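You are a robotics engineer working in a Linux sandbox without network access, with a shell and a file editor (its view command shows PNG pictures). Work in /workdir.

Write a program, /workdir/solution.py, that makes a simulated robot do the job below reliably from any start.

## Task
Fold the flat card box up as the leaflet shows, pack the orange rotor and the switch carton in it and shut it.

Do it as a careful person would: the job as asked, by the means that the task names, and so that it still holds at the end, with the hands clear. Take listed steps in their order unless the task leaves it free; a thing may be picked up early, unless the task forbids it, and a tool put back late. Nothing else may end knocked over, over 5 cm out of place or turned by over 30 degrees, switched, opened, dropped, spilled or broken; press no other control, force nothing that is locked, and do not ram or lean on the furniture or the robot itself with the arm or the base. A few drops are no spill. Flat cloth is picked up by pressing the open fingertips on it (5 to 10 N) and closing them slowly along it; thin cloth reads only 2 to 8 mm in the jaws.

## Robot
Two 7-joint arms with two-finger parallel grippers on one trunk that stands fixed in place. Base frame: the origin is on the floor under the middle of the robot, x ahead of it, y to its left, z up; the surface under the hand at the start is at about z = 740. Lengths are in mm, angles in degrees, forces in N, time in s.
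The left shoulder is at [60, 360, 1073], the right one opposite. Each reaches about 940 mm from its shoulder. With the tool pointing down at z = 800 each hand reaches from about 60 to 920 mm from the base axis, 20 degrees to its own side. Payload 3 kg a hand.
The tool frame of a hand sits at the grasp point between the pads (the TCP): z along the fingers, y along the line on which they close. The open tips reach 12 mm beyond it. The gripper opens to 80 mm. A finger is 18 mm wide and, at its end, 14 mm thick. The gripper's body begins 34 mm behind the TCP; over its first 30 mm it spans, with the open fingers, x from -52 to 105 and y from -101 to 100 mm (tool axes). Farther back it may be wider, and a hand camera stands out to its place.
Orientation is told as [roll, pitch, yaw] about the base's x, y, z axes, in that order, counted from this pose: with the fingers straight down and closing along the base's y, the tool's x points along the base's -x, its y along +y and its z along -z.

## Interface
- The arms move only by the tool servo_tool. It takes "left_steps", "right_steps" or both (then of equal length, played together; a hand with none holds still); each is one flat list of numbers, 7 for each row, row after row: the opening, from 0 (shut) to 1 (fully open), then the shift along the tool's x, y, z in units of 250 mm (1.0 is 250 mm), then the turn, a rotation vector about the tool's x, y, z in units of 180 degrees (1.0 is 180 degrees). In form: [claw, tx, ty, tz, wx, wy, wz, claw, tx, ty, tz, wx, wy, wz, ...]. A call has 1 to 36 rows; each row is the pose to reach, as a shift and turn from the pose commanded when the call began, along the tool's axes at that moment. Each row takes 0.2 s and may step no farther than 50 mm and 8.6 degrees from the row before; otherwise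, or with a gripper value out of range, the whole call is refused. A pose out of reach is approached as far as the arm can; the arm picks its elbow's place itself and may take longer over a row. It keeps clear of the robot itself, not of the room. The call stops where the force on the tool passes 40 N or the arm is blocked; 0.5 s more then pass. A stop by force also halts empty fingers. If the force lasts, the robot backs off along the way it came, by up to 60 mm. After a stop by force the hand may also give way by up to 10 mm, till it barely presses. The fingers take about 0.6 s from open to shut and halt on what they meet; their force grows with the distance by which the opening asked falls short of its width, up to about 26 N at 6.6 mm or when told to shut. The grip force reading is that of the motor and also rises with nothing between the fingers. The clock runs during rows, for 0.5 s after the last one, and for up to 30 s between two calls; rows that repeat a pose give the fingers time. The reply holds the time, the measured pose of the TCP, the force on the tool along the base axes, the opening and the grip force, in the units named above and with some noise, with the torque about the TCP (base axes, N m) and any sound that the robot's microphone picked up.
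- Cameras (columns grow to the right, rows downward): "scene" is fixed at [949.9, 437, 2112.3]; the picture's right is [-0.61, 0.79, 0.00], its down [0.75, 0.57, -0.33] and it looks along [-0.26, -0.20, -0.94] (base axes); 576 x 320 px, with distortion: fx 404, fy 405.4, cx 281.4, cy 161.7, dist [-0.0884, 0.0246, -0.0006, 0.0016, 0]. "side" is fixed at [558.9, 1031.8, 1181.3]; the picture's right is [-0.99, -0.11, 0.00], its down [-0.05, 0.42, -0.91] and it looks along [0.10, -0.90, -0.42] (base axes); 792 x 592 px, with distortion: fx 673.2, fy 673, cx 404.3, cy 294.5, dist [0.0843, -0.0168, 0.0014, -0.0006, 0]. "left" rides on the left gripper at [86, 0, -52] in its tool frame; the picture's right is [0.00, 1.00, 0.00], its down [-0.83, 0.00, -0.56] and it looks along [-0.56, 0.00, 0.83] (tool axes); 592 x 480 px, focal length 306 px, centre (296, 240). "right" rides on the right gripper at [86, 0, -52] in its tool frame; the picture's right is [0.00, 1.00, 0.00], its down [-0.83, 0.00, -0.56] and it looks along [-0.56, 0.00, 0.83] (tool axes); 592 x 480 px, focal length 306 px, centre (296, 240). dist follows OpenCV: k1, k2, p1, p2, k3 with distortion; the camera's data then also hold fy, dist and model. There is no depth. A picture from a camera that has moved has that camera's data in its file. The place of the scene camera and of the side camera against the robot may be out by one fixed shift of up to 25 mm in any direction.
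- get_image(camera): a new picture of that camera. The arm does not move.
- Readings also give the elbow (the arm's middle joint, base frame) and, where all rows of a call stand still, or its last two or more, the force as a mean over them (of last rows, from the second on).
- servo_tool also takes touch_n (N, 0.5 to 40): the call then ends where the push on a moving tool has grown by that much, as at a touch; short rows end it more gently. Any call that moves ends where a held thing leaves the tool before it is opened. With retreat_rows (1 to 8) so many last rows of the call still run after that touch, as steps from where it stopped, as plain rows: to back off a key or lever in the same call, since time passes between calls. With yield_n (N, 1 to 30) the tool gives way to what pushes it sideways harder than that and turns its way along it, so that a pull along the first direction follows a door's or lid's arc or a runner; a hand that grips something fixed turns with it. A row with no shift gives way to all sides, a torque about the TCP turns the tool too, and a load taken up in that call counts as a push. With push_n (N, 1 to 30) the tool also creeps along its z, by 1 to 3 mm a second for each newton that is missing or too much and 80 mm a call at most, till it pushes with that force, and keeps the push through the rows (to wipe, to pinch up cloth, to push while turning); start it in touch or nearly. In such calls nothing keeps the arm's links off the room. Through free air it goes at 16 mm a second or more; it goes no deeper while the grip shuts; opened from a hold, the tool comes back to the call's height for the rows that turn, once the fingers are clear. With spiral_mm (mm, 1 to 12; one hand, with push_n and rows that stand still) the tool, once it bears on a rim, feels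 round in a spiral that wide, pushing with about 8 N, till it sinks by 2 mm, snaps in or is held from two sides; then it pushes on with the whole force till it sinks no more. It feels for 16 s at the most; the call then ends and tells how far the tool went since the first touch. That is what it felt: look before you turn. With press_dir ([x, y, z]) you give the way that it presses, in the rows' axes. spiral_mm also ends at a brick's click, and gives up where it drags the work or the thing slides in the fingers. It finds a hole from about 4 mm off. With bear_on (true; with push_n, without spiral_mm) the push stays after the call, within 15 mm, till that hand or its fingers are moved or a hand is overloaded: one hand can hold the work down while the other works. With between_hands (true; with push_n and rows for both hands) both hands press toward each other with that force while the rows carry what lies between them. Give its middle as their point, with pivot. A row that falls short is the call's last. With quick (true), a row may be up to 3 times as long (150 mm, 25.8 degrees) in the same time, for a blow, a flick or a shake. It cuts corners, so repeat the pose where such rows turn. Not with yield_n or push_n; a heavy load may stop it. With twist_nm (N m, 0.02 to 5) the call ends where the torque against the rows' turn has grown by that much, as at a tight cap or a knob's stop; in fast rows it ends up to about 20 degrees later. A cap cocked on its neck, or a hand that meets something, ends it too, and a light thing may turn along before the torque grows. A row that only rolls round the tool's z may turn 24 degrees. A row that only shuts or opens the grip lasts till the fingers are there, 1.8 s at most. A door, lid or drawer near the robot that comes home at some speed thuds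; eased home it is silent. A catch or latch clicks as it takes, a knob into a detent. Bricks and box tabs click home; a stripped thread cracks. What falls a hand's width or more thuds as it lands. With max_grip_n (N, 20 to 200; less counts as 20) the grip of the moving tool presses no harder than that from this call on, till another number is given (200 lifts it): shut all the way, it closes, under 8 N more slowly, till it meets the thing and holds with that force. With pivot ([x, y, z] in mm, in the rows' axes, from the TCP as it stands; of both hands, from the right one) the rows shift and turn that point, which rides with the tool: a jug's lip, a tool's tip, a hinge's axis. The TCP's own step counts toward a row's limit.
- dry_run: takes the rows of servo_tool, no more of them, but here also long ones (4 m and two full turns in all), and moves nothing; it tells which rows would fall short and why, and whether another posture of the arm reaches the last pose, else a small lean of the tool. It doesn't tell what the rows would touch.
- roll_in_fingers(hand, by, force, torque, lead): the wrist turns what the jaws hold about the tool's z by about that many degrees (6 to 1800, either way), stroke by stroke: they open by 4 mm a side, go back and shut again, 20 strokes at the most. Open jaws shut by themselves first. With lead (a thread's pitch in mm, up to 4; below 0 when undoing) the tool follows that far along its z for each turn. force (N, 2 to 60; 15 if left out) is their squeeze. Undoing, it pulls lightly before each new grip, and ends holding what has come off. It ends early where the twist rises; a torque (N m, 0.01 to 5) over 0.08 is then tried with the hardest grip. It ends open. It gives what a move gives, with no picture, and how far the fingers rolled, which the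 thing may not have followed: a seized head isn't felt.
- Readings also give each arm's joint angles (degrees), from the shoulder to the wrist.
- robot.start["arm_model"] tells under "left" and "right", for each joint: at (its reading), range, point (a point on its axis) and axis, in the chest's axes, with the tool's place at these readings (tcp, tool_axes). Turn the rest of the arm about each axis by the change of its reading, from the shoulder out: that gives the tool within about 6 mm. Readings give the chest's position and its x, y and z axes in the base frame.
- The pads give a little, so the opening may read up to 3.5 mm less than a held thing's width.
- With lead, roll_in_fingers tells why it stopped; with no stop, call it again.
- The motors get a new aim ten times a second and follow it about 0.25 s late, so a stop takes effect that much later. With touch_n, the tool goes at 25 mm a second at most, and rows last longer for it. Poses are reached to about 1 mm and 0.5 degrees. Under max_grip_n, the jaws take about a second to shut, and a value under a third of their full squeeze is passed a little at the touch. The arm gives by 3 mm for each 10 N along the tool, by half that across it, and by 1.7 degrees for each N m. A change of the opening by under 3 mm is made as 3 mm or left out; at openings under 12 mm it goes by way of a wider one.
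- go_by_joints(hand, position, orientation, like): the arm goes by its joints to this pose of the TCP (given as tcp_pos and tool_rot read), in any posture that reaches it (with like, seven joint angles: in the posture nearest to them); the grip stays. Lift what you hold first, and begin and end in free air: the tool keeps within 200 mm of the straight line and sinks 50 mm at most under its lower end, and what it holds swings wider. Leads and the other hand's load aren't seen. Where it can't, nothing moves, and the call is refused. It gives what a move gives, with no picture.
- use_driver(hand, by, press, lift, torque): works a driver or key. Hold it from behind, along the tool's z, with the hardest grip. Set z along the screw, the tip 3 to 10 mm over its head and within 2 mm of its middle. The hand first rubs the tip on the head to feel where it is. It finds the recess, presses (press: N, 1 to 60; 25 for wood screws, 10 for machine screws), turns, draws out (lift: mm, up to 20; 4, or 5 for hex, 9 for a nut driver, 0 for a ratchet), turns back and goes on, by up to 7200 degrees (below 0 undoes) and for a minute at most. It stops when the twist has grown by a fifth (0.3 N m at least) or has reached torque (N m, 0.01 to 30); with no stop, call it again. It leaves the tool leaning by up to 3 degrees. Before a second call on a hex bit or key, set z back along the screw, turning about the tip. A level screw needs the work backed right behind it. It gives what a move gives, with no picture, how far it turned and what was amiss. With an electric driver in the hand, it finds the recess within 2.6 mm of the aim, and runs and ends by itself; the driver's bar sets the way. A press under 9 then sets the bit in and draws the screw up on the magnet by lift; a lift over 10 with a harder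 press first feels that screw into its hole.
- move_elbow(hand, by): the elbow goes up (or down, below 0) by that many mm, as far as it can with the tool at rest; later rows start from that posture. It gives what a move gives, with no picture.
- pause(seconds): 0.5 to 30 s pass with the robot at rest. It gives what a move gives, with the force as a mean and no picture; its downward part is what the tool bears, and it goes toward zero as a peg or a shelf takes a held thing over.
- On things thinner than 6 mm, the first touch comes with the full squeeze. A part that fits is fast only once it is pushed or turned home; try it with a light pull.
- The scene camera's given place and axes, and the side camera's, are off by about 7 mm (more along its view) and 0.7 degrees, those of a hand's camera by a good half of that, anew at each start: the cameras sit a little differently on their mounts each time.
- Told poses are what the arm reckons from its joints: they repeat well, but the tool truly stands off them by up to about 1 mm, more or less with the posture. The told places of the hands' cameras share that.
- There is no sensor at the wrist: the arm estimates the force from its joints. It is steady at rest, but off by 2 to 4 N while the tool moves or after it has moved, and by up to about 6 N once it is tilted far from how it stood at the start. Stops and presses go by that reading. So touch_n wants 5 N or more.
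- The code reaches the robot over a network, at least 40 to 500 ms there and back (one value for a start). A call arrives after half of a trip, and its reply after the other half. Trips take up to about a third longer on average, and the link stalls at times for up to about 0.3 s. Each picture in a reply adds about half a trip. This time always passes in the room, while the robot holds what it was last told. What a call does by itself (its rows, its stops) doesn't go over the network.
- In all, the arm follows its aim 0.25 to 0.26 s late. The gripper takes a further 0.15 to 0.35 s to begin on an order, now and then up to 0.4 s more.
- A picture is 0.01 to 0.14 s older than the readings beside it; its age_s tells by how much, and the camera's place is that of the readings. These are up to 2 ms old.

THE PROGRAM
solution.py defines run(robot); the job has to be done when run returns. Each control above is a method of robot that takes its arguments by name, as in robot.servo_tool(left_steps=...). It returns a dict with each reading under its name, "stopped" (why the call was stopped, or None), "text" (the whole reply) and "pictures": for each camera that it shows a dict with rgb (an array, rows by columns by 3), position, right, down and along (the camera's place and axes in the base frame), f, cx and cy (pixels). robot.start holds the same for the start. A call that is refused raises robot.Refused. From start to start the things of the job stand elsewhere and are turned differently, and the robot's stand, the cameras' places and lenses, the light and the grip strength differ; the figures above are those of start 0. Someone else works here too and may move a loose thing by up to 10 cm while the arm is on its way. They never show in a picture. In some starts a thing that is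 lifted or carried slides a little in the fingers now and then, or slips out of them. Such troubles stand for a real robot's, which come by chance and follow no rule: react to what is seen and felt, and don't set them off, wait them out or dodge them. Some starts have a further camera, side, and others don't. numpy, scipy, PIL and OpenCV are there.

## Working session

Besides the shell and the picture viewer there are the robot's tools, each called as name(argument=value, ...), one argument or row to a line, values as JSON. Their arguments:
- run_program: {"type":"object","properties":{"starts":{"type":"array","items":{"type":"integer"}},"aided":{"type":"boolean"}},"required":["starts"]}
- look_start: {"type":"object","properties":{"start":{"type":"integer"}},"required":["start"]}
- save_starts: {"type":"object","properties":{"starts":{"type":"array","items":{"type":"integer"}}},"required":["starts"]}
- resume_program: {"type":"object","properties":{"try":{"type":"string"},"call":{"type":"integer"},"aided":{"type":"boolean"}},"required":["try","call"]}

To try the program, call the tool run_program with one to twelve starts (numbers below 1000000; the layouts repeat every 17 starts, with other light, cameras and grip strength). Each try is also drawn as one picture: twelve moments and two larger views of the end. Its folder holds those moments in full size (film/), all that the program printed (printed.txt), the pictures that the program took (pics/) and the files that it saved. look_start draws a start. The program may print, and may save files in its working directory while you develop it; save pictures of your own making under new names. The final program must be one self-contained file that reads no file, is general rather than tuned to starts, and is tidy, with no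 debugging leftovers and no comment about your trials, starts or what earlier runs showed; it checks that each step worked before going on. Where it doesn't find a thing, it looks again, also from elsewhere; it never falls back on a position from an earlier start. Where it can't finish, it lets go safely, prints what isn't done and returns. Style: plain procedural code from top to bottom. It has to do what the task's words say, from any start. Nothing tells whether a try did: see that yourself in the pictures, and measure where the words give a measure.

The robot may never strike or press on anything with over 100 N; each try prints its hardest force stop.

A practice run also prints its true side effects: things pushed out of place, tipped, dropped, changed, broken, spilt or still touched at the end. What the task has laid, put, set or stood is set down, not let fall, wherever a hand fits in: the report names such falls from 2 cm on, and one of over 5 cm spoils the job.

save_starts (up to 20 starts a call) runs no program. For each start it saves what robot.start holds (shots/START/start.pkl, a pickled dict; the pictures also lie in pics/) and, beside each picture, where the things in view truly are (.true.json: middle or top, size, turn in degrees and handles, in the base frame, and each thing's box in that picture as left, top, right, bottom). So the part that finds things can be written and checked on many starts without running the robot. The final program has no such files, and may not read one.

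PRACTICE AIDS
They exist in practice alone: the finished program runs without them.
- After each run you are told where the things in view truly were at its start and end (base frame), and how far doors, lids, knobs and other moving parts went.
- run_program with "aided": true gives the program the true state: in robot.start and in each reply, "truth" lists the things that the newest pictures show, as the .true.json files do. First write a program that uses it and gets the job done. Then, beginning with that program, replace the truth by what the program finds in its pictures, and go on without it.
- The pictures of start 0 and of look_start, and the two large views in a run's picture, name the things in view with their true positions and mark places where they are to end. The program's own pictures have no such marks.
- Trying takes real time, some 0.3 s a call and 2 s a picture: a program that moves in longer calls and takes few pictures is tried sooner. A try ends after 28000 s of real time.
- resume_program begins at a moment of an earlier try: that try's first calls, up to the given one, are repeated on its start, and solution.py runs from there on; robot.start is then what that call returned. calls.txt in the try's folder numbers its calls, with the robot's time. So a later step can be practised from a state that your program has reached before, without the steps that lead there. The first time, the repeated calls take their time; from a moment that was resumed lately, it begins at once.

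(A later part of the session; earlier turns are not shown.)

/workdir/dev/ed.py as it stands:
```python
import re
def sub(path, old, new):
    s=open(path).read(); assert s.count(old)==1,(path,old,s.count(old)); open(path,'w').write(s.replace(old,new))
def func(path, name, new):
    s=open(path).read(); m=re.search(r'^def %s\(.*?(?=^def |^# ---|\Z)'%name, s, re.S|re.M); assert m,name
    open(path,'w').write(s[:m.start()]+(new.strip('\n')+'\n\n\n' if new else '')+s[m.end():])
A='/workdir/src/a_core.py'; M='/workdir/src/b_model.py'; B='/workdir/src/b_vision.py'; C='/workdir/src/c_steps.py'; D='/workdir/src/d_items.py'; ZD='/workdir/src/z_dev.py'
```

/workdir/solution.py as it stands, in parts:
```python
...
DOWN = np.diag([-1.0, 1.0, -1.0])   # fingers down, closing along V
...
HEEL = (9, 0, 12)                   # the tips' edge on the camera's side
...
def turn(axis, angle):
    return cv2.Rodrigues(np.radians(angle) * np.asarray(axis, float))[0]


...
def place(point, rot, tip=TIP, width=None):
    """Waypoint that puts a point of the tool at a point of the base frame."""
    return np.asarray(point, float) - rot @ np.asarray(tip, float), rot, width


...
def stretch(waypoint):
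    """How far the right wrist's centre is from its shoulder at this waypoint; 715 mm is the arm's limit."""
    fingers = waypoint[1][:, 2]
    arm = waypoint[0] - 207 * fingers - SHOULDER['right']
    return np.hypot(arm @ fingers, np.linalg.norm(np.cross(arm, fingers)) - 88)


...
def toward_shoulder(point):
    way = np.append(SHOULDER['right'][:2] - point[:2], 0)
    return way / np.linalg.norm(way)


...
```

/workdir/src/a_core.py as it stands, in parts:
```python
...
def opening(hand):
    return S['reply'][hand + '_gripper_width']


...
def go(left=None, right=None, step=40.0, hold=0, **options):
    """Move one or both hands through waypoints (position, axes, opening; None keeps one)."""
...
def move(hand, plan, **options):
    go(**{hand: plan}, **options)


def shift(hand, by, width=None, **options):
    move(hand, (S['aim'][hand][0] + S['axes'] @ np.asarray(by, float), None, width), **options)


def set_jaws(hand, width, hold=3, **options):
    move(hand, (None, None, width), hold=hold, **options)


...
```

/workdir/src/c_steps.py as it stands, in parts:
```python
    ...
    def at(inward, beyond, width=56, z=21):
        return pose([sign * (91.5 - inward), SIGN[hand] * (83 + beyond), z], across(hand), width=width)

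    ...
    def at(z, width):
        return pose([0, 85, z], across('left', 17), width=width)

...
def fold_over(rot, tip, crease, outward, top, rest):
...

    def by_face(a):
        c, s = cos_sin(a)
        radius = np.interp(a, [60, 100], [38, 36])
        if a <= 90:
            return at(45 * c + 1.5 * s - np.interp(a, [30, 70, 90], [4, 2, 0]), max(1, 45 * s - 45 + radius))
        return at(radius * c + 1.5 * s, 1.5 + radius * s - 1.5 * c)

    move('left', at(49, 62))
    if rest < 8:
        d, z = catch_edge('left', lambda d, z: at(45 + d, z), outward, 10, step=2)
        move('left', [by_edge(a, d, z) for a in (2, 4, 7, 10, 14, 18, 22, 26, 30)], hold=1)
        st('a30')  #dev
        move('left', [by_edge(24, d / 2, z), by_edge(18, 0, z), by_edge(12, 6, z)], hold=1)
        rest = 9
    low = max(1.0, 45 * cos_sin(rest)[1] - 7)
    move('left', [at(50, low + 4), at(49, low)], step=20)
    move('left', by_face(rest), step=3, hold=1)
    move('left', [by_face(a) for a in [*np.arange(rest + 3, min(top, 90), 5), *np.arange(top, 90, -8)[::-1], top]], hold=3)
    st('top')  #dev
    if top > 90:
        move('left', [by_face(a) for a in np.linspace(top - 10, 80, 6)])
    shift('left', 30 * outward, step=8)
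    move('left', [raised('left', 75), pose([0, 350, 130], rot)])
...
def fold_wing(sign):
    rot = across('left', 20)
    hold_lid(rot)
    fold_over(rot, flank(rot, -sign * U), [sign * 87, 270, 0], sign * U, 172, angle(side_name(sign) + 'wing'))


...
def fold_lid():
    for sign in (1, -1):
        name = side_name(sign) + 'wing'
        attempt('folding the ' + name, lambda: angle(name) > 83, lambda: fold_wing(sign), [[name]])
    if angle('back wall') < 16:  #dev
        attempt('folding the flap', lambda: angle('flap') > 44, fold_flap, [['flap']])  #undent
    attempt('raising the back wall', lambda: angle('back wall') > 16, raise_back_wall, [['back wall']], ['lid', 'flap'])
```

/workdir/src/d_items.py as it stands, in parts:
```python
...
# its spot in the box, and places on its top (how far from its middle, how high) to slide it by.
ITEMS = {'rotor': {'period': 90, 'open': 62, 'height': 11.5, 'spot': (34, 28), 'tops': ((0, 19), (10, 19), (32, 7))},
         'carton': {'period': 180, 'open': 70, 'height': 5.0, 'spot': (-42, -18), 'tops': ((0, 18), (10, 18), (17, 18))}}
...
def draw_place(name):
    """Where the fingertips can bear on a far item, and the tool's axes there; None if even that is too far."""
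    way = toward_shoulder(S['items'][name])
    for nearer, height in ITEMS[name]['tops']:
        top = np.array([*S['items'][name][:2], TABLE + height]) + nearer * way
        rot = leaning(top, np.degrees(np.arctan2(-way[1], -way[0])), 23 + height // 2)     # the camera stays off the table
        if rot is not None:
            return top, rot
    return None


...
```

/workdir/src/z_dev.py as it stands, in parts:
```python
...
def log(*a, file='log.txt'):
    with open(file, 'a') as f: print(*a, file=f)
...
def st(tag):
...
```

```bash
cd /workdir; dev/R 079_start43 1 18 135; dev/D 079_start43 396 466 135 | grep -v home
```

```text
hold #280 L -1 339 130.4 F 0 -2 -3 R 1 171 5.7 F -4 -7 20 w50 | 2 2 y0 Ns=89 Fs=89 NF=90 FF=90 NB=92 FB=89 fw=90 wt=87 iw=92 Fw=90
 table -2.1 sag -0.2 #285 L -149 261 2.0 F 1 -1 -3 R 1 171 5.7 F -2 -5 18 w50 | 2 2 y0 
 creep d0 z-1.1 #286 L -144 261 1.8 F 0 -3 -1 R 1 171 5.7 F -2 -5 19 w50 | 2 2 y0 
 creep d-2 z-1.1 #287 L -142 261 2.2 F 0 -1 -4 R 1 171 5.7 F -2 -5 19 w50 | 2 2 y0 
 creep d-4 z-1.1 #288 L -142 262 2.4 F -6 -2 -3 R 1 171 5.4 F -1 -5 18 w50 | 2 2 y0 
 creep d-6 z-1.1 #289 L -140 262 2.2 F -7 0 -2 R 2 171 5.4 F 1 -4 18 w50 | 2 2 y0 
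 creep d-8 z-1.1 #290 L -139 262 2.1 F -8 1 -3 R 3 171 5.5 F 3 -3 17 w50 | 2 2 y0 
 creep d-10 z-1.1 #291 L -137 263 2.5 F -9 3 -1 R 4 171 5.8 F 6 -3 17 w50 | 2 1 y-1 
 creep d-12 z-1.1 #292 L -135 263 2.2 F -9 2 0 R 4 170 5.7 F 8 -4 17 w50 | 1 0 y-1 
a30 #293 L -129 263 23.5 F -9 2 -4 R 5 170 5.7 F 7 -4 17 w50 | 1 0 y-1 Nw=28
top #297 L -64 261 11.2 F 0 -1 -1 R 4 170 5.7 F 7 -4 17 w50 | 1 0 y-1 Nw=9
home out 7 #302 | 0 0 y-1 
== foldinearwing #304 box 595 91 -0.8 e -0.4 -0.3 0.4 Ns=90/89 Fs=90/89 NF=90/90 FF=90/90 NB=90/92 FB=90/89 fw=90/90 wt=90/87 iw=90/92 
hold #312 L -1 338 130.6 F -3 0 -2 R 0 171 5.8 F -4 -6 18 w50 | 1 1 y-1 
top #316 L -63 261 13.6 F 2 -3 2 R 1 171 5.9 F 0 -2 17 w50 | 2 2 y-1 Nw=166
home out 6 #321 | 1 1 y-1 Nw=89
== foldinearwing #323 box 595 91 -1.0 e -0.5 -0.4 0.3 Nw=88/89 
hold #332 L -1 340 130.7 F 1 -2 -2 R 0 172 5.8 F -4 -5 21 w50 | 2 2 y-1 
on top #401 R 324 -234 23.2 F 0 0 4 sw-0/-2 | 0 0 y-2 
drawn #402 R 272 -249 21.2 F 1 0 0 sw-0/-1 | 0 0 y-2 
== drawirotorneare #409 box 594 92 -1.6 e -0.7 0.7 0.4 rotor 911 -150 -33 carton 552 89 90
on top #413 R 325 -235 23.2 F 1 -2 4 sw-0/-1 | 1 -1 y-2 
drawn #414 R 271 -249 21.4 F 0 0 1 sw-0/0 | 1 -1 y-2 
== drawirotorneare #421 box 594 92 -1.5 e -0.6 0.8 0.4 rotor 911 -151 -33 carton 552 91 88
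on top #425 R 323 -234 23.3 F -1 -1 4 sw-0/-2 | 0 -1 y-2 
drawn #426 R 270 -250 20.7 F 1 0 0 sw-0/-1 | 0 -1 y-2 
== drawirotorneare #433 box 594 92 -1.5 e -0.4 0.8 0.4 rotor 894 -155 -33 carton 552 91 90
on top #437 R 316 -236 22.8 F -1 1 2 sw-0/-1 | 0 -1 y-2 
drawn #438 R 262 -251 22.7 F 2 -2 3 sw-0/0 | 0 -1 y-2 
== drawirotorneare #445 box 594 92 -1.5 e -0.5 0.8 0.4 rotor 843 -169 147 carton 552 90 90
trouble #448 R 255 -254 75.3 F 1 0 0 w62 sw-1/6 | 0 -1 y-2 
== packirotor #453 box 594 91 -1.5 e -0.4 0.3 0.4 
on top #457 R 265 -250 19.8 F -1 1 3 sw-0/1 | 0 0 y-2 
drawn #458 R 212 -264 19.9 F 4 1 2 sw-0/1 | 0 0 y-2 
== drawirotorneare #465 box 594 91 -1.5 e -0.4 0.4 0.4 rotor 790 -180 148 carton 552 89 90
```

```bash
cd /workdir; cat > /tmp/t9.py <<'EOF'
exec(open('/workdir/solution.py').read())
c=np.array([915,-151,0.]); way=toward_shoulder(c)
for nearer in (0,4,7,10):
    top=c+[0,0,759]+nearer*way; outward=-way
    out=[]
    for lean in (28,30,32,34,36):
        rot=turn(np.cross(outward,Z),lean)@turn(Z,np.degrees(np.arctan2(-way[1],-way[0])))@DOWN
        out.append('%d: %.0f/%.0f'%(lean,stretch(place(top,rot)),stretch(place(top-2.5*Z,rot,HEEL))))
    print(nearer,out)
EOF
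python3 /tmp/t9.py; ls runs/079_start43/pics | sed -n 1,60p | tr '\n' ' '
```

```text
0 ['28: 718/726', '30: 715/722', '32: 711/718', '34: 708/715', '36: 706/712']
4 ['28: 714/722', '30: 711/718', '32: 707/714', '34: 705/711', '36: 702/708']
7 ['28: 711/719', '30: 708/715', '32: 705/711', '34: 702/708', '36: 699/705']
10 ['28: 708/716', '30: 705/712', '32: 702/708', '34: 699/705', '36: 696/703']
315_right.json 315_right.png 316_left.json 316_left.png 317_right.json 317_right.png 350_left.json 350_left.png 351_right.json 351_right.png 370_left.json 370_left.png 371_right.json 371_right.png 410_left.json 410_left.png 411_right.json 411_right.png 428_left.json 428_left.png 429_right.json 429_right.png 432_right.json 432_right.png 446_left.json 446_left.png 447_right.json 447_right.png 449_right.json 449_right.png 451_right.json 451_right.png 458_right.json 458_right.png 461_left.json 461_left.png 462_right.json 462_right.png 464_right.json 464_right.png 470_right.json 470_right.png 473_left.json 473_left.png 474_right.json 474_right.png 476_right.json 476_right.png 483_right.json 483_right.png 486_left.json 486_left.png 487_right.json 487_right.png 489_right.json 489_right.png 495_right.json 495_right.png 498_left.json 498_left.png 
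```

```bash
cd /workdir; cat > /tmp/e1.py <<'EOF'
exec(open('/workdir/dev/ed.py').read())
sub(C,"np.interp(a, [30, 70, 90], [4, 2, 0])","np.interp(a, [30, 70, 90], [bite, 2, 0])")
sub(C,"    move('left', at(49, 62))\n","    bite = 4\n    move('left', at(49, 62))\n")
sub(C,"        rest = 9\n","        rest, bite = 9, max(4, -d - 3)      # the lid may have slid away under the push\n")
sub(C,"lambda: fold_wing(sign), [[name]])","lambda: fold_wing(sign), [[name]], tries=5)")
sub(D,"((0, 19), (10, 19), (32, 7))","((0, 19), (4, 19), (8, 19), (32, 7))")
sub(D,"23 + height // 2","25 + height // 2")
EOF
python3 /tmp/e1.py; ./mk vision; grep -c TOUCH runs/072*/log.txt; dev/D 072_start46 40 62 150 | grep -v home | head -20
```

```text
runs/072_start34/log.txt:0
runs/072_start35/log.txt:0
runs/072_start37/log.txt:0
runs/072_start39/log.txt:1
runs/072_start43/log.txt:0
runs/072_start44/log.txt:0
runs/072_start46/log.txt:1
runs/072_start49/log.txt:0
runs/072_start50/log.txt:0
runs/072_start59/log.txt:0
== calib #40 box 547 242 0.8 
down carton #47 R 28 -282 5.5 F -3 3 0 w70 sw-0/-11 
grip ff 21 #48 R 28 -282 5.6 F -3 3 0 w44 sw-0/-11 
carry #50 R 84 -380 15.3 F 0 2 -1 w43 sw-0/-11 
 >> stopped in row 3 (right hand): the force on the tool changed by as much as was asked; the commanded pose now lies on the row's line, as far along 
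set #51 R 84 -379 15.0 F -1 2 -1 w43 sw-0/-11 
released #52 R 84 -379 15.0 F -1 2 -1 w50 sw-0/-11 
== movincartoaside #59 box 547 242 0.7 rotor 755 -90 163 carton 635 -135 136
```

```bash
cd /workdir; cat > /tmp/e1.py <<'EOF'
exec(open('/workdir/dev/ed.py').read())
func(D,'set_down','''
def set_down(waypoint):
    """Lower a held item to this waypoint, or until it bears on something, and let it go."""
    for touch in (9, 10, 11):       # the force reading is rough, so a touch counts only if it comes again
        try:
            move('right', waypoint, step=3, hold=2, touch_n=touch)
            break
        except Trouble as stop:
            log('TOUCH', str(stop)[:30])  #dev
            st('touch')  #dev
            continue
    st('set')  #dev
    set_jaws('right', min(opening('right') + 7, 80), hold=4, max_grip_n=200)
    st('released')  #dev
    shift('right', [0, 0, 30], step=8)
''')
EOF
python3 /tmp/e1.py; ./mk vision; cat > dev/S <<'EOF'
#!/bin/bash
# S [run]: one summary per try: unusual lines and repeated stages
n=${1:-$(ls /workdir/runs | tail -1 | cut -c1-3)}
for d in /workdir/runs/${n}_*; do echo "# $(basename $d) $(head -1 $d/log.txt | cut -d' ' -f4-)"; awk 'NR>1{k=$1; if($0~/^(TROUBLE|GIVEUP|TOUCH|   >>|refused)/ || (k==p && k!~/^(bring|inside|offaim)/) || k~/back$/ && k~/^bring/) {if(k==p) print last; print substr($0,1,130)} ; if(k!~/^(inside|offaim)/){p=k; last=substr($0,1,130)}} END{print last}' $d/log.txt | uniq | sed 's/  */ /g; s/ t=[0-9]*//'; done
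EOF
chmod +x dev/S; dev/S 072 | head -30
```

```text
# 072_start34 box 640 218 23.4 rotor 724 -181 48 carton 780 -60 49 edge 504
shuttlid #436 box 595 96 0.5 bw=91 lid=86 
# 072_start35 box 598 70 -0.6 rotor 595 -231 45 carton 421 -197 29 edge 352
shuttlid #433 box 460 174 -0.7 bw=89 lid=91 flap=80 
# 072_start37 box 664 268 -4.2 rotor 855 -47 89 carton 628 -104 140 edge 504
drawirotorneare #401 box 594 90 -1.3 rotor 818 -64 92 carton 553 89 90
drawirotorneare #413 box 594 90 -1.3 rotor 778 -80 92 carton 554 92 88
packirotor #430 box 595 91 -1.3 
# 072_start39 box 750 292 18.0 rotor 748 -66 10 carton 612 -42 150 edge 504
TOUCH stopped in row 3 (right hand): the force on the tool changed by as much as was asked; the commanded pose now lies on the row
shuttlid #458 box 595 88 -0.9 bw=90 lid=90 flap=68 
# 072_start43 box 654 -16 -7.2 rotor 908 -151 146 carton 567 -295 142 edge 504
foldinearwing #298 box 597 93 0.3 
foldinearwing #325 box 598 93 0.2 
foldinearwing #353 box 598 93 -0.4 Nw=4 
GIVEUP folding the near wing
# 072_start44 box 646 116 7.8 rotor 603 -134 177 carton 619 -261 43 edge 352
bringblankback #254 box 466 164 0.2 
TROUBLE folding and locking the front wall stopped in row 4 (right hand): the force on the tool passed its limit at 43 N
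bringblankback #307 box 465 176 -0.5 
TROUBLE folding and locking the front wall stopped in row 5 (right hand): the force on the tool passed its limit at 45 N
GIVEUP folding and locking the front wall
# 072_start46 box 652 220 30.0 rotor 755 -90 163 carton 581 -29 137 edge 452
TOUCH stopped in row 3 (right hand): the force on the tool changed by as much as was asked; the commanded pose now lies on the row
TROUBLE folding and locking the front wall stopped in row 9 (right hand): the force on the tool passed its limit at 40 N
foldinearwing #329 box 547 137 -0.1 Nw=6 
foldinearwing #356 box 546 137 -1.3 Nw=86 
shuttlid #478 box 543 133 -2.5 bw=87 lid=90 flap=118 
# 072_start49 box 536 110 15.0 rotor 668 -144 90 carton 479 -199 67 edge 376
shuttlid #406 box 488 162 1.6 bw=89 lid=91 flap=96 
```

run_program(
  starts=[51,52,53,54,55,56,57,58,60,61],
)

```text
start 51: the program ran to its end; ended at 763 s after 430 calls; force stops 1, the hardest at 40 N; side effects: none; picture: runs/080_start51/film.png
truly, at the start (base frame, mm): flat card box middle [639.0, 216.0, 741.0], turned 23.0 degrees; orange rotor middle [727.0, -183.0, 749.0], turned 5.0 degrees; flat card box inside top [639.0, 217.0, 743.0], turned 23.0 degrees; switch carton middle [779.0, -59.0, 749.0], turned 52.0 degrees; flat card box left back ear middle [487.0, 273.0, 741.0], turned to 0.0 degrees (shut 90.0, open 0.0); flat card box left side middle [530.0, 170.0, 741.0], turned to 0.0 degrees (shut 90.0, open 0.0); flat card box inner wall middle [706.0, 57.0, 741.0], turned to -0.0 degrees (shut 90.0, open 0.0); flat card box back wall middle [595.0, 320.0, 741.0], turned to -0.0 degrees (shut 90.0, open 0.0); flat card box left front ear middle [574.0, 66.0, 741.0], turned to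 -0.0 degrees (shut 90.0, open 0.0); flat card box left lid wing middle [453.0, 381.0, 741.0], turned to 0.0 degrees (shut 90.0, open 0.0); flat card box wall top middle [695.0, 84.0, 741.0], turned to -0.0 degrees (shut 90.0, open 0.0); flat card box lid middle [553.0, 420.0, 741.0], turned to -0.0 degrees (shut 90.0, open 0.0); flat card box front wall middle [683.0, 111.0, 741.0], turned to -0.0 degrees (shut 90.0, open 0.0); flat card box right back ear middle [704.0, 365.0, 741.0], turned to 0.0 degrees (shut 90.0, open 0.0); flat card box right side middle [748.0, 262.0, 741.0], turned to -0.0 degrees (shut 90.0, open 0.0); flat card box lid flap middle [513.0, 515.0, 741.0], turned to 0.0 degrees (shut 90.0, open 0.0)
truly, at the end (base frame, mm): flat card box middle [591.0, 89.0, 741.0], turned -3.0 degrees; orange rotor middle [627.0, 113.0, 752.0], turned 41.0 degrees; flat card box inside top [591.0, 91.0, 743.0], turned -3.0 degrees; switch carton middle [550.0, 71.0, 752.0], turned 87.0 degrees; flat card box wall top middle [588.0, 5.0, 795.0], turned to 87.0 degrees (shut 90.0, open 0.0); flat card box lid flap middle [588.0, 14.0, 773.0], turned to 88.1 degrees (shut 90.0, open 0.0); flat card box front wall middle [587.0, 2.0, 768.0], turned to 89.5 degrees (shut 90.0, open 0.0); flat card box inner wall middle [588.0, 9.0, 769.0], turned to 92.2 degrees (shut 90.0, open 0.0); flat card box left front ear middle [525.0, 8.0, 768.0], turned to 89.6 degrees (shut 90.0, open 0.0); flat card box right front ear middle [650.0, 3.0, 768.0], turned to 89.6 degrees (shut 90.0, open 0.0); flat card box lid middle [592.0, 96.0, 795.0], turned to 91.7 degrees (shut 90.0, open 0.0); flat card box left lid wing middle [504.0, 96.0, 774.0], turned to 88.5 degrees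 (shut 90.0, open 0.0); flat card box right lid wing middle [678.0, 88.0, 774.0], turned to 90.1 degrees (shut 90.0, open 0.0); flat card box left side middle [500.0, 93.0, 768.0], turned to 89.2 degrees (shut 90.0, open 0.0); flat card box right side middle [683.0, 85.0, 768.0], turned to 89.2 degrees (shut 90.0, open 0.0); flat card box back wall middle [595.0, 176.0, 768.0], turned to 88.0 degrees (shut 90.0, open 0.0)
truly, parts that move: flat card box left back ear turns from 90 (shut) to 0 (open) degrees: 0 at the start, -1.9 to 170 on the way, 90.1 at the end; flat card box left side turns from 90 (shut) to 0 (open) degrees: 0 at the start, -0.4 to 135.9 on the way, 89.2 at the end; flat card box inner wall turns from 90 (shut) to 0 (open) degrees: -0 at the start, -0 to 107.8 on the way, 92.2 at the end; flat card box back wall turns from 90 (shut) to 0 (open) degrees: -0 at the start, -0.2 to 90.5 on the way, 88 at the end; flat card box left front ear turns from 90 (shut) to 0 (open) degrees: -0 at the start, -1.8 to 161.6 on the way, 89.6 at the end; flat card box left lid wing turns from 90 (shut) to 0 (open) degrees: 0 at the start, 0 to 166.4 on the way, 88.5 at the end; flat card box wall top turns from 90 (shut) to 0 (open) degrees: -0 at the start, -0.2 to 98 on the way, 87 at the end; flat card box lid turns from 90 (shut) to 0 (open) degrees: -0 at the start, -0.6 to 91.7 on the way, 91.7 at the end
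folding and locking the front wall: stopped in row 12 (right hand): the force on the tool passed its limit at 40 N
The box is folded, packed and shut.

start 52: the program ran to its end; ended at 543 s after 325 calls; force stops 1, the hardest at 49 N; side effects: none; picture: runs/080_start52/film.png
truly, at the start (base frame, mm): flat card box middle [599.0, 75.0, 741.0], turned 0.0 degrees; orange rotor middle [602.0, -228.0, 749.0], turned -91.0 degrees; flat card box inside top [599.0, 77.0, 743.0], turned 0.0 degrees; switch carton middle [424.0, -190.0, 749.0], turned -151.0 degrees; flat card box left back ear middle [482.0, 189.0, 741.0], turned to 0.0 degrees (shut 90.0, open 0.0); flat card box back wall middle [600.0, 189.0, 741.0], turned to -0.0 degrees (shut 90.0, open 0.0); flat card box left side middle [481.0, 76.0, 741.0], turned to 0.0 degrees (shut 90.0, open 0.0); flat card box inner wall middle [598.0, -97.0, 741.0], turned to -0.0 degrees (shut 90.0, open 0.0); flat card box left lid wing middle [493.0, 301.0, 741.0], turned to 0.0 degrees (shut 90.0, open 0.0); flat card box left front ear middle [481.0, -36.0, 741.0], turned to -0.0 degrees (shut 90.0, open 0.0); flat card box lid middle [600.0, 297.0, 741.0], turned to 0.0 degrees (shut 90.0, open 0.0); flat card box wall top middle [599.0, -68.0, 741.0], turned to -0.0 degrees (shut 90.0, open 0.0); flat card box front wall middle [599.0, -38.0, 741.0], turned to -0.0 degrees (shut 90.0, open 0.0); flat card box right back ear middle [718.0, 187.0, 741.0], turned to 0.0 degrees (shut 90.0, open 0.0); flat card box right side middle [717.0, 75.0, 741.0], turned to 0.0 degrees (shut 90.0, open 0.0); flat card box right lid wing middle [708.0, 300.0, 741.0], turned to 0.0 degrees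 (shut 90.0, open 0.0)
truly, at the end (base frame, mm): flat card box middle [454.0, 187.0, 742.0], turned 0.0 degrees; orange rotor middle [602.0, -228.0, 749.0], turned -91.0 degrees; flat card box inside top [454.0, 189.0, 743.0], turned 0.0 degrees; switch carton middle [424.0, -190.0, 749.0], turned -151.0 degrees; flat card box wall top middle [454.0, 104.0, 794.0], turned to 91.6 degrees (shut 90.0, open 0.0); flat card box front wall middle [454.0, 100.0, 768.0], turned to 89.5 degrees (shut 90.0, open 0.0); flat card box inner wall middle [454.0, 108.0, 768.0], turned to 87.6 degrees (shut 90.0, open 0.0); flat card box right front ear middle [516.0, 104.0, 767.0], turned to 89.6 degrees (shut 90.0, open 0.0); flat card box left front ear middle [392.0, 104.0, 768.0], turned to 89.6 degrees (shut 90.0, open 0.0); flat card box lid middle [454.0, 409.0, 741.0], turned to 0.1 degrees (shut 90.0, open 0.0); flat card box lid flap middle [454.0, 512.0, 742.0], turned to 0.0 degrees (shut 90.0, open 0.0); flat card box right lid wing middle [562.0, 412.0, 742.0], turned to 0.1 degrees (shut 90.0, open 0.0); flat card box right side middle [545.0, 187.0, 768.0], turned to 91.4 degrees (shut 90.0, open 0.0); flat card box left lid wing middle [346.0, 412.0, 742.0], turned to 0.1 degrees (shut 90.0, open 0.0); flat card box left side middle [362.0, 187.0, 768.0], turned to 89.5 degrees (shut 90.0, open 0.0); flat card box back wall middle [454.0, 301.0, 742.0], turned to -0.1 degrees (shut 90.0, open 0.0)
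truly, parts that move: flat card box left back ear turns from 90 (shut) to 0 (open) degrees: 0 at the start, -1.4 to 170 on the way, 90.5 at the end; flat card box back wall turns from 90 (shut) to 0 (open) degrees: -0 at the start, -0.2 to 5.4 on the way, -0.1 at the end; flat card box left side turns from 90 (shut) to 0 (open) degrees: 0 at the start, 0 to 135.5 on the way, 89.5 at the end; flat card box inner wall turns from 90 (shut) to 0 (open) degrees: -0 at the start, -0 to 109.6 on the way, 87.6 at the end; flat card box left lid wing turns from 90 (shut) to 0 (open) degrees: 0 at the start, 0 to 0.1 on the way, 0.1 at the end; flat card box left front ear turns from 90 (shut) to 0 (open) degrees: -0 at the start, -1.4 to 161.7 on the way, 89.6 at the end; flat card box lid turns from 90 (shut) to 0 (open) degrees: 0 at the start, -0.1 to 1.2 on the way, 0.1 at the end; flat card box wall top turns from 90 (shut) to 0 (open) degrees: -0 at the start, -0.2 to 98.8 on the way, 91.6 at the end
folding and locking the front wall: stopped in row 3 (right hand): the force on the tool passed its limit at 49 N
Not done: folding and locking the front wall, and all that follows it.

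start 53: the program ran to its end; ended at 991 s after 507 calls; force stops 0; side effects: none; picture: runs/080_start53/film.png
truly, at the start (base frame, mm): flat card box middle [634.0, 163.0, 741.0], turned -19.0 degrees; orange rotor middle [766.0, -55.0, 749.0], turned -87.0 degrees; flat card box inside top [635.0, 164.0, 743.0], turned -19.0 degrees; switch carton middle [793.0, -183.0, 749.0], turned 155.0 degrees; flat card box left side middle [523.0, 202.0, 741.0], turned to 0.0 degrees (shut 90.0, open 0.0); flat card box left back ear middle [561.0, 308.0, 741.0], turned to 0.0 degrees (shut 90.0, open 0.0); flat card box inner wall middle [577.0, 0.0, 741.0], turned to -0.0 degrees (shut 90.0, open 0.0); flat card box wall top middle [587.0, 28.0, 741.0], turned to -0.0 degrees (shut 90.0, open 0.0); flat card box left front ear middle [486.0, 96.0, 741.0], turned to -0.0 degrees (shut 90.0, open 0.0); flat card box right front ear middle [708.0, 17.0, 741.0], turned to -0.0 degrees (shut 90.0, open 0.0); flat card box back wall middle [672.0, 269.0, 741.0], turned to -0.0 degrees (shut 90.0, open 0.0); flat card box front wall middle [597.0, 56.0, 741.0], turned to -0.0 degrees (shut 90.0, open 0.0); flat card box left lid wing middle [608.0, 410.0, 741.0], turned to 0.0 degrees (shut 90.0, open 0.0); flat card box lid middle [708.0, 371.0, 741.0], turned to 0.0 degrees (shut 90.0, open 0.0); flat card box right side middle [746.0, 123.0, 741.0], turned to 0.0 degrees (shut 90.0, open 0.0); flat card box right back ear middle [783.0, 229.0, 741.0], turned to 0.0 degrees (shut 90.0, open 0.0)
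truly, at the end (base frame, mm): flat card box middle [550.0, 137.0, 741.0], turned 0.0 degrees; orange rotor middle [584.0, 165.0, 752.0], turned -44.0 degrees; flat card box inside top [550.0, 139.0, 743.0], turned 0.0 degrees; switch carton middle [509.0, 118.0, 752.0], turned -90.0 degrees; flat card box wall top middle [551.0, 53.0, 795.0], turned to 87.6 degrees (shut 90.0, open 0.0); flat card box lid flap middle [551.0, 62.0, 775.0], turned to 88.0 degrees (shut 90.0, open 0.0); flat card box front wall middle [551.0, 50.0, 768.0], turned to 89.5 degrees (shut 90.0, open 0.0); flat card box inner wall middle [551.0, 57.0, 769.0], turned to 91.6 degrees (shut 90.0, open 0.0); flat card box left front ear middle [488.0, 53.0, 768.0], turned to 89.6 degrees (shut 90.0, open 0.0); flat card box right front ear middle [613.0, 54.0, 768.0], turned to 89.6 degrees (shut 90.0, open 0.0); flat card box lid middle [550.0, 144.0, 796.0], turned to 91.6 degrees (shut 90.0, open 0.0); flat card box left lid wing middle [462.0, 140.0, 775.0], turned to 87.9 degrees (shut 90.0, open 0.0); flat card box right lid wing middle [638.0, 141.0, 775.0], turned to 89.0 degrees (shut 90.0, open 0.0); flat card box left side middle [458.0, 136.0, 768.0], turned to 89.2 degrees (shut 90.0, open 0.0); flat card box right side middle [642.0, 138.0, 768.0], turned to 89.2 degrees (shut 90.0, open 0.0); flat card box back wall middle [550.0, 225.0, 768.0], turned to 87.6 degrees (shut 90.0, open 0.0)
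truly, parts that move: flat card box left side turns from 90 (shut) to 0 (open) degrees: 0 at the start, -0.6 to 136.1 on the way, 89.2 at the end; flat card box left back ear turns from 90 (shut) to 0 (open) degrees: 0 at the start, -2.1 to 170.5 on the way, 89.5 at the end; flat card box inner wall turns from 90 (shut) to 0 (open) degrees: -0 at the start, -0 to 109 on the way, 91.6 at the end; flat card box wall top turns from 90 (shut) to 0 (open) degrees: -0 at the start, -0.2 to 98.2 on the way, 87.6 at the end; flat card box left front ear turns from 90 (shut) to 0 (open) degrees: -0 at the start, -2.1 to 162.3 on the way, 89.6 at the end; flat card box right front ear turns from 90 (shut) to 0 (open) degrees: -0 at the start, -0.7 to 161 on the way, 89.6 at the end; flat card box back wall turns from 90 (shut) to 0 (open) degrees: -0 at the start, -0.3 to 90.5 on the way, 87.6 at the end; flat card box front wall turns from 90 (shut) to 0 (open) degrees: -0 at the start, -0 to 90.5 on the way, 89.5 at the end
The box is folded, packed and shut.

start 54: the program ran to its end; ended at 969 s after 480 calls; force stops 0; side effects: none; picture: runs/080_start54/film.png
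truly, at the start (base frame, mm): flat card box middle [665.0, 265.0, 741.0], turned -4.0 degrees; orange rotor middle [864.0, -49.0, 749.0], turned -44.0 degrees; flat card box inside top [665.0, 267.0, 743.0], turned -4.0 degrees; switch carton middle [631.0, -104.0, 749.0], turned 140.0 degrees; flat card box left side middle [547.0, 274.0, 741.0], turned to 0.0 degrees (shut 90.0, open 0.0); flat card box left back ear middle [556.0, 387.0, 741.0], turned to 0.0 degrees (shut 90.0, open 0.0); flat card box left front ear middle [538.0, 162.0, 741.0], turned to -0.0 degrees (shut 90.0, open 0.0); flat card box back wall middle [673.0, 378.0, 741.0], turned to -0.0 degrees (shut 90.0, open 0.0); flat card box front wall middle [656.0, 152.0, 741.0], turned to -0.0 degrees (shut 90.0, open 0.0); flat card box left lid wing middle [574.0, 498.0, 741.0], turned to 0.0 degrees (shut 90.0, open 0.0); flat card box wall top middle [654.0, 123.0, 741.0], turned to -0.0 degrees (shut 90.0, open 0.0); flat card box inner wall middle [651.0, 93.0, 741.0], turned to -0.0 degrees (shut 90.0, open 0.0); flat card box lid middle [682.0, 486.0, 741.0], turned to 0.0 degrees (shut 90.0, open 0.0); flat card box right side middle [782.0, 256.0, 741.0], turned to 0.0 degrees (shut 90.0, open 0.0); flat card box right back ear middle [791.0, 369.0, 741.0], turned to 0.0 degrees (shut 90.0, open 0.0); flat card box right front ear middle [774.0, 144.0, 741.0], turned to -0.0 degrees (shut 90.0, open 0.0)
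truly, at the end (base frame, mm): flat card box middle [602.0, 85.0, 741.0], turned -1.0 degrees; orange rotor middle [637.0, 113.0, 752.0], turned 45.0 degrees; flat card box inside top [602.0, 87.0, 743.0], turned -1.0 degrees; switch carton middle [561.0, 65.0, 752.0], turned -90.0 degrees; flat card box wall top middle [601.0, 2.0, 795.0], turned to 88.0 degrees (shut 90.0, open 0.0); flat card box lid flap middle [601.0, 10.0, 774.0], turned to 87.7 degrees (shut 90.0, open 0.0); flat card box front wall middle [601.0, -1.0, 768.0], turned to 89.5 degrees (shut 90.0, open 0.0); flat card box inner wall middle [601.0, 6.0, 769.0], turned to 91.2 degrees (shut 90.0, open 0.0); flat card box left front ear middle [539.0, 3.0, 768.0], turned to 89.6 degrees (shut 90.0, open 0.0); flat card box right front ear middle [664.0, 1.0, 768.0], turned to 89.6 degrees (shut 90.0, open 0.0); flat card box lid middle [602.0, 93.0, 795.0], turned to 92.0 degrees (shut 90.0, open 0.0); flat card box left lid wing middle [515.0, 90.0, 774.0], turned to 88.7 degrees (shut 90.0, open 0.0); flat card box right lid wing middle [689.0, 88.0, 774.0], turned to 89.6 degrees (shut 90.0, open 0.0); flat card box left side middle [510.0, 86.0, 768.0], turned to 89.2 degrees (shut 90.0, open 0.0); flat card box right side middle [694.0, 85.0, 768.0], turned to 89.2 degrees (shut 90.0, open 0.0); flat card box back wall middle [603.0, 173.0, 768.0], turned to 87.6 degrees (shut 90.0, open 0.0)
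truly, parts that move: flat card box left side turns from 90 (shut) to 0 (open) degrees: 0 at the start, -0.1 to 135.9 on the way, 89.2 at the end; flat card box left back ear turns from 90 (shut) to 0 (open) degrees: 0 at the start, -2 to 169.1 on the way, 89.5 at the end; flat card box left front ear turns from 90 (shut) to 0 (open) degrees: -0 at the start, -1.9 to 161.6 on the way, 89.6 at the end; flat card box back wall turns from 90 (shut) to 0 (open) degrees: -0 at the start, -0.2 to 90.5 on the way, 87.6 at the end; flat card box front wall turns from 90 (shut) to 0 (open) degrees: -0 at the start, -0 to 90.5 on the way, 89.5 at the end; flat card box left lid wing turns from 90 (shut) to 0 (open) degrees: 0 at the start, 0 to 165.3 on the way, 88.7 at the end; flat card box wall top turns from 90 (shut) to 0 (open) degrees: -0 at the start, -0.2 to 97.8 on the way, 88 at the end; flat card box inner wall turns from 90 (shut) to 0 (open) degrees: -0 at the start, -0 to 107.8 on the way, 91.2 at the end
The box is folded, packed and shut.

start 55: the program ran to its end; ended at 768 s after 358 calls; force stops 0; side effects: none; picture: runs/080_start55/film.png
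truly, at the start (base frame, mm): flat card box middle [605.0, 74.0, 741.0], turned -17.0 degrees; orange rotor middle [829.0, -150.0, 749.0], turned 31.0 degrees; flat card box inside top [606.0, 76.0, 743.0], turned -17.0 degrees; switch carton middle [594.0, -194.0, 749.0], turned -22.0 degrees; flat card box inner wall middle [555.0, -91.0, 741.0], turned to -0.0 degrees (shut 90.0, open 0.0); flat card box back wall middle [638.0, 182.0, 741.0], turned to -0.0 degrees (shut 90.0, open 0.0); flat card box wall top middle [564.0, -63.0, 741.0], turned to -0.0 degrees (shut 90.0, open 0.0); flat card box left back ear middle [525.0, 216.0, 741.0], turned to 0.0 degrees (shut 90.0, open 0.0); flat card box lid middle [669.0, 286.0, 741.0], turned to 0.0 degrees (shut 90.0, open 0.0); flat card box right back ear middle [751.0, 147.0, 741.0], turned to 0.0 degrees (shut 90.0, open 0.0); flat card box front wall middle [572.0, -34.0, 741.0], turned to -0.0 degrees (shut 90.0, open 0.0); flat card box left side middle [492.0, 108.0, 741.0], turned to 0.0 degrees (shut 90.0, open 0.0); flat card box left lid wing middle [567.0, 320.0, 741.0], turned to 0.0 degrees (shut 90.0, open 0.0); flat card box right side middle [718.0, 40.0, 741.0], turned to 0.0 degrees (shut 90.0, open 0.0); flat card box right lid wing middle [773.0, 258.0, 741.0], turned to 0.0 degrees (shut 90.0, open 0.0); flat card box right front ear middle [685.0, -68.0, 741.0], turned to -0.0 degrees (shut 90.0, open 0.0)
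truly, at the end (base frame, mm): flat card box middle [503.0, 135.0, 742.0], turned 0.0 degrees; orange rotor middle [829.0, -150.0, 749.0], turned 31.0 degrees; flat card box inside top [503.0, 137.0, 743.0], turned 0.0 degrees; switch carton middle [594.0, -194.0, 749.0], turned -22.0 degrees; flat card box left front ear middle [431.0, 49.0, 776.0], turned to 85.3 degrees (shut 90.0, open 0.0); flat card box right front ear middle [575.0, 51.0, 776.0], turned to 88.1 degrees (shut 90.0, open 0.0); flat card box wall top middle [503.0, -1.0, 750.0], turned to 154.6 degrees (shut 90.0, open 0.0); flat card box inner wall middle [503.0, 28.0, 748.0], turned to 23.7 degrees (shut 90.0, open 0.0); flat card box front wall middle [503.0, 22.0, 745.0], turned to 7.7 degrees (shut 90.0, open 0.0); flat card box lid middle [502.0, 356.0, 741.0], turned to 0.1 degrees (shut 90.0, open 0.0); flat card box lid flap middle [501.0, 460.0, 742.0], turned to 0.0 degrees (shut 90.0, open 0.0); flat card box left lid wing middle [394.0, 359.0, 742.0], turned to 0.1 degrees (shut 90.0, open 0.0); flat card box left side middle [403.0, 135.0, 767.0], turned to 71.1 degrees (shut 90.0, open 0.0); flat card box right side middle [603.0, 135.0, 767.0], turned to 71.3 degrees (shut 90.0, open 0.0); flat card box right lid wing middle [609.0, 360.0, 742.0], turned to 0.1 degrees (shut 90.0, open 0.0); flat card box back wall middle [502.0, 248.0, 742.0], turned to -0.1 degrees (shut 90.0, open 0.0)
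truly, parts that move: flat card box inner wall turns from 90 (shut) to 0 (open) degrees: -0 at the start, -0 to 25.6 on the way, 23.7 at the end; flat card box back wall turns from 90 (shut) to 0 (open) degrees: -0 at the start, -0.5 to 0.1 on the way, -0.1 at the end; flat card box wall top turns from 90 (shut) to 0 (open) degrees: -0 at the start, -0.2 to 156.8 on the way, 154.6 at the end; flat card box left back ear turns from 90 (shut) to 0 (open) degrees: 0 at the start, -2.6 to 167.9 on the way, 90.3 at the end; flat card box lid turns from 90 (shut) to 0 (open) degrees: 0 at the start, -0.1 to 0.1 on the way, 0.1 at the end; flat card box right back ear turns from 90 (shut) to 0 (open) degrees: 0 at the start, -0.9 to 167.7 on the way, 90.5 at the end; flat card box front wall turns from 90 (shut) to 0 (open) degrees: -0 at the start, -0 to 48.2 on the way, 7.7 at the end; flat card box left side turns from 90 (shut) to 0 (open) degrees: 0 at the start, -0.3 to 136.4 on the way, 71.1 at the end
Not done: folding and locking the front wall, and all that follows it.

start 56: the program ran to its end; ended at 1061 s after 536 calls; force stops 1, the hardest at 69 N; side effects: none; picture: runs/080_start56/film.png
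truly, at the start (base frame, mm): flat card box middle [746.0, 295.0, 741.0], turned 17.0 degrees; orange rotor middle [747.0, -68.0, 749.0], turned -125.0 degrees; flat card box inside top [745.0, 296.0, 743.0], turned 17.0 degrees; switch carton middle [609.0, -36.0, 749.0], turned -30.0 degrees; flat card box left back ear middle [600.0, 368.0, 741.0], turned to 0.0 degrees (shut 90.0, open 0.0); flat card box left lid wing middle [577.0, 478.0, 741.0], turned to 0.0 degrees (shut 90.0, open 0.0); flat card box left side middle [633.0, 260.0, 741.0], turned to 0.0 degrees (shut 90.0, open 0.0); flat card box back wall middle [713.0, 403.0, 741.0], turned to -0.0 degrees (shut 90.0, open 0.0); flat card box lid middle [681.0, 506.0, 741.0], turned to 0.0 degrees (shut 90.0, open 0.0); flat card box lid flap middle [651.0, 605.0, 741.0], turned to 0.0 degrees (shut 90.0, open 0.0); flat card box left front ear middle [666.0, 153.0, 741.0], turned to -0.0 degrees (shut 90.0, open 0.0)
truly, at the end (base frame, mm): flat card box middle [596.0, 88.0, 741.0], turned 0.0 degrees; orange rotor middle [630.0, 115.0, 752.0], turned -45.0 degrees; flat card box inside top [596.0, 90.0, 743.0], turned 0.0 degrees; switch carton middle [555.0, 69.0, 752.0], turned 89.0 degrees; flat card box wall top middle [596.0, 5.0, 795.0], turned to 86.6 degrees (shut 90.0, open 0.0); flat card box lid flap middle [596.0, 13.0, 776.0], turned to 88.4 degrees (shut 90.0, open 0.0); flat card box front wall middle [596.0, 1.0, 768.0], turned to 89.5 degrees (shut 90.0, open 0.0); flat card box inner wall middle [596.0, 9.0, 769.0], turned to 92.6 degrees (shut 90.0, open 0.0); flat card box left front ear middle [533.0, 5.0, 768.0], turned to 89.6 degrees (shut 90.0, open 0.0); flat card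 box right front ear middle [659.0, 5.0, 768.0], turned to 89.6 degrees (shut 90.0, open 0.0); flat card box lid middle [596.0, 95.0, 796.0], turned to 91.1 degrees (shut 90.0, open 0.0); flat card box left lid wing middle [509.0, 92.0, 776.0], turned to 88.6 degrees (shut 90.0, open 0.0); flat card box right lid wing middle [683.0, 91.0, 776.0], turned to 89.7 degrees (shut 90.0, open 0.0); flat card box left side middle [504.0, 88.0, 768.0], turned to 89.1 degrees (shut 90.0, open 0.0); flat card box right side middle [688.0, 88.0, 768.0], turned to 89.1 degrees (shut 90.0, open 0.0); flat card box back wall middle [596.0, 176.0, 768.0], turned to 87.5 degrees (shut 90.0, open 0.0)
truly, parts that move: flat card box left back ear turns from 90 (shut) to 0 (open) degrees: 0 at the start, -1.2 to 169.5 on the way, 89.5 at the end; flat card box left lid wing turns from 90 (shut) to 0 (open) degrees: 0 at the start, 0 to 165.2 on the way, 88.6 at the end; flat card box left side turns from 90 (shut) to 0 (open) degrees: 0 at the start, -0.1 to 135.2 on the way, 89.1 at the end; flat card box back wall turns from 90 (shut) to 0 (open) degrees: -0 at the start, -0.2 to 90.5 on the way, 87.5 at the end; flat card box lid turns from 90 (shut) to 0 (open) degrees: 0 at the start, 0 to 91.1 on the way, 91.1 at the end; flat card box lid flap turns from 90 (shut) to 0 (open) degrees: 0 at the start, 0 to 112.1 on the way, 88.4 at the end; flat card box left front ear turns from 90 (shut) to 0 (open) degrees: -0 at the start, -1.2 to 162.3 on the way, 89.6 at the end; flat card box front wall turns from 90 (shut) to 0 (open) degrees: -0 at the start, -0 to 90.5 on the way, 89.5 at the end
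folding and locking the front wall: stopped in row 3 (right hand): the force on the tool passed its limit at 69 N
packing the rotor: the rotor is not in the fingers
The box is folded, packed and shut.

start 57: the program ran to its end; ended at 903 s after 461 calls; force stops 0; side effects: none; picture: runs/080_start57/film.png
truly, at the start (base frame, mm): flat card box middle [696.0, 204.0, 741.0], turned 1.0 degrees; orange rotor middle [760.0, -114.0, 749.0], turned -116.0 degrees; flat card box inside top [696.0, 206.0, 743.0], turned 1.0 degrees; switch carton middle [602.0, -73.0, 749.0], turned -101.0 degrees; flat card box left lid wing middle [585.0, 427.0, 741.0], turned to 0.0 degrees (shut 90.0, open 0.0); flat card box left back ear middle [577.0, 314.0, 741.0], turned to 0.0 degrees (shut 90.0, open 0.0); flat card box lid middle [693.0, 425.0, 741.0], turned to 0.0 degrees (shut 90.0, open 0.0); flat card box back wall middle [695.0, 317.0, 741.0], turned to -0.0 degrees (shut 90.0, open 0.0); flat card box left side middle [578.0, 202.0, 741.0], turned to 0.0 degrees (shut 90.0, open 0.0); flat card box lid flap middle [691.0, 529.0, 741.0], turned to 0.0 degrees (shut 90.0, open 0.0); flat card box inner wall middle [699.0, 31.0, 741.0], turned to -0.0 degrees (shut 90.0, open 0.0); flat card box wall top middle [699.0, 61.0, 741.0], turned to -0.0 degrees (shut 90.0, open 0.0); flat card box left front ear middle [580.0, 89.0, 741.0], turned to -0.0 degrees (shut 90.0, open 0.0); flat card box right lid wing middle [800.0, 430.0, 741.0], turned to 0.0 degrees (shut 90.0, open 0.0); flat card box front wall middle [698.0, 91.0, 741.0], turned to -0.0 degrees (shut 90.0, open 0.0); flat card box right back ear middle [813.0, 318.0, 741.0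], turned to 0.0 degrees (shut 90.0, open 0.0)
truly, at the end (base frame, mm): flat card box middle [599.0, 83.0, 741.0], turned -2.0 degrees; orange rotor middle [633.0, 110.0, 752.0], turned -47.0 degrees; flat card box inside top [599.0, 84.0, 743.0], turned -2.0 degrees; switch carton middle [558.0, 65.0, 752.0], turned -92.0 degrees; flat card box wall top middle [596.0, -1.0, 795.0], turned to 83.9 degrees (shut 90.0, open 0.0); flat card box lid flap middle [597.0, 7.0, 774.0], turned to 87.8 degrees (shut 90.0, open 0.0); flat card box front wall middle [596.0, -4.0, 768.0], turned to 89.5 degrees (shut 90.0, open 0.0); flat card box inner wall middle [596.0, 3.0, 769.0], turned to 95.2 degrees (shut 90.0, open 0.0); flat card box left front ear middle [534.0, 1.0, 768.0], turned to 89.6 degrees (shut 90.0, open 0.0); flat card box right front ear middle [659.0, -3.0, 768.0], turned to 89.6 degrees (shut 90.0, open 0.0); flat card box lid middle [599.0, 90.0, 795.0], turned to 91.9 degrees (shut 90.0, open 0.0); flat card box left lid wing middle [512.0, 89.0, 774.0], turned to 89.8 degrees (shut 90.0, open 0.0); flat card box right lid wing middle [686.0, 83.0, 774.0], turned to 90.0 degrees (shut 90.0, open 0.0); flat card box left side middle [507.0, 85.0, 768.0], turned to 89.2 degrees (shut 90.0, open 0.0); flat card box right side middle [691.0, 80.0, 768.0], turned to 89.2 degrees (shut 90.0, open 0.0); flat card box back wall middle [602.0, 170.0, 768.0], turned to 87.7 degrees (shut 90.0, open 0.0)
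truly, parts that move: flat card box left lid wing turns from 90 (shut) to 0 (open) degrees: 0 at the start, 0 to 168.3 on the way, 89.8 at the end; flat card box left back ear turns from 90 (shut) to 0 (open) degrees: 0 at the start, -2.5 to 168.5 on the way, 89.8 at the end; flat card box lid turns from 90 (shut) to 0 (open) degrees: 0 at the start, -0.7 to 91.9 on the way, 91.9 at the end; flat card box back wall turns from 90 (shut) to 0 (open) degrees: -0 at the start, -0.6 to 90.5 on the way, 87.7 at the end; flat card box left side turns from 90 (shut) to 0 (open) degrees: 0 at the start, -0.8 to 136.4 on the way, 89.2 at the end; flat card box lid flap turns from 90 (shut) to 0 (open) degrees: 0 at the start, 0 to 111.6 on the way, 87.8 at the end; flat card box inner wall turns from 90 (shut) to 0 (open) degrees: -0 at the start, -0 to 108.7 on the way, 95.2 at the end; flat card box wall top turns from 90 (shut) to 0 (open) degrees: -0 at the start, -0.2 to 84.8 on the way, 83.9 at the end
The box is folded, packed and shut.

start 58: the program ran to its end; ended at 606 s after 353 calls; force stops 1, the hardest at 42 N; side effects: none; picture: runs/080_start58/film.png
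truly, at the start (base frame, mm): flat card box middle [670.0, 101.0, 741.0], turned 1.0 degrees; orange rotor middle [851.0, -262.0, 749.0], turned 47.0 degrees; flat card box inside top [670.0, 102.0, 743.0], turned 1.0 degrees; switch carton middle [685.0, -197.0, 749.0], turned -79.0 degrees; flat card box back wall middle [669.0, 214.0, 741.0], turned to -0.0 degrees (shut 90.0, open 0.0); flat card box left back ear middle [551.0, 212.0, 741.0], turned to 0.0 degrees (shut 90.0, open 0.0); flat card box left side middle [552.0, 99.0, 741.0], turned to 0.0 degrees (shut 90.0, open 0.0); flat card box lid middle [668.0, 322.0, 741.0], turned to 0.0 degrees (shut 90.0, open 0.0); flat card box inner wall middle [672.0, -72.0, 741.0], turned to -0.0 degrees (shut 90.0, open 0.0); flat card box left lid wing middle [560.0, 324.0, 741.0], turned to 0.0 degrees (shut 90.0, open 0.0); flat card box right back ear middle [787.0, 215.0, 741.0], turned to 0.0 degrees (shut 90.0, open 0.0); flat card box wall top middle [672.0, -43.0, 741.0], turned to -0.0 degrees (shut 90.0, open 0.0); flat card box right side middle [788.0, 102.0, 741.0], turned to 0.0 degrees (shut 90.0, open 0.0); flat card box right lid wing middle [775.0, 327.0, 741.0], turned to 0.0 degrees (shut 90.0, open 0.0); flat card box front wall middle [672.0, -13.0, 741.0], turned to -0.0 degrees (shut 90.0, open 0.0); flat card box left front ear middle [554.0, -13.0, 741.0], turned to -0.0 degrees (shut 90.0, open 0.0)
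truly, at the end (base frame, mm): flat card box middle [603.0, 164.0, 742.0], turned 2.0 degrees; orange rotor middle [851.0, -262.0, 749.0], turned 47.0 degrees; flat card box inside top [603.0, 165.0, 743.0], turned 2.0 degrees; switch carton middle [685.0, -197.0, 749.0], turned -79.0 degrees; flat card box inner wall middle [608.0, 8.0, 776.0], turned to 2.2 degrees (shut 90.0, open 0.0); flat card box left front ear middle [536.0, 75.0, 774.0], turned to 84.8 degrees (shut 90.0, open 0.0); flat card box right front ear middle [676.0, 80.0, 775.0], turned to 85.2 degrees (shut 90.0, open 0.0); flat card box wall top middle [608.0, 22.0, 750.0], turned to 52.5 degrees (shut 90.0, open 0.0); flat card box front wall middle [607.0, 50.0, 744.0], turned to 6.1 degrees (shut 90.0, open 0.0); flat card box lid middle [595.0, 385.0, 741.0], turned to 0.1 degrees (shut 90.0, open 0.0); flat card box lid flap middle [592.0, 488.0, 742.0], turned to 0.0 degrees (shut 90.0, open 0.0); flat card box left lid wing middle [487.0, 384.0, 742.0], turned to 0.1 degrees (shut 90.0, open 0.0); flat card box right lid wing middle [703.0, 392.0, 742.0], turned to 0.1 degrees (shut 90.0, open 0.0); flat card box left side middle [505.0, 160.0, 767.0], turned to 75.7 degrees (shut 90.0, open 0.0); flat card box right side middle [701.0, 167.0, 767.0], turned to 75.3 degrees (shut 90.0, open 0.0); flat card box back wall middle [599.0, 277.0, 742.0], turned to -0.1 degrees (shut 90.0, open 0.0)
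truly, parts that move: flat card box back wall turns from 90 (shut) to 0 (open) degrees: -0 at the start, -0.7 to 6.9 on the way, -0.1 at the end; flat card box left back ear turns from 90 (shut) to 0 (open) degrees: 0 at the start, -2 to 168.9 on the way, 89.1 at the end; flat card box left side turns from 90 (shut) to 0 (open) degrees: 0 at the start, -1.2 to 135.9 on the way, 75.7 at the end; flat card box lid turns from 90 (shut) to 0 (open) degrees: 0 at the start, 0 to 1 on the way, 0.1 at the end; flat card box inner wall turns from 90 (shut) to 0 (open) degrees: -0 at the start, -0 to 16.5 on the way, 2.2 at the end; flat card box left lid wing turns from 90 (shut) to 0 (open) degrees: 0 at the start, 0 to 0.1 on the way, 0.1 at the end; flat card box right back ear turns from 90 (shut) to 0 (open) degrees: 0 at the start, -1.2 to 169 on the way, 91.2 at the end; flat card box wall top turns from 90 (shut) to 0 (open) degrees: -0 at the start, -0.2 to 115.2 on the way, 52.5 at the end
folding and locking the front wall: stopped in row 5 (right hand): the force on the tool passed its limit at 42 N
Not done: folding and locking the front wall, and all that follows it.

start 60: the program ran to its end; ended at 827 s after 474 calls; force stops 0; side effects: none; picture: runs/080_start60/film.png
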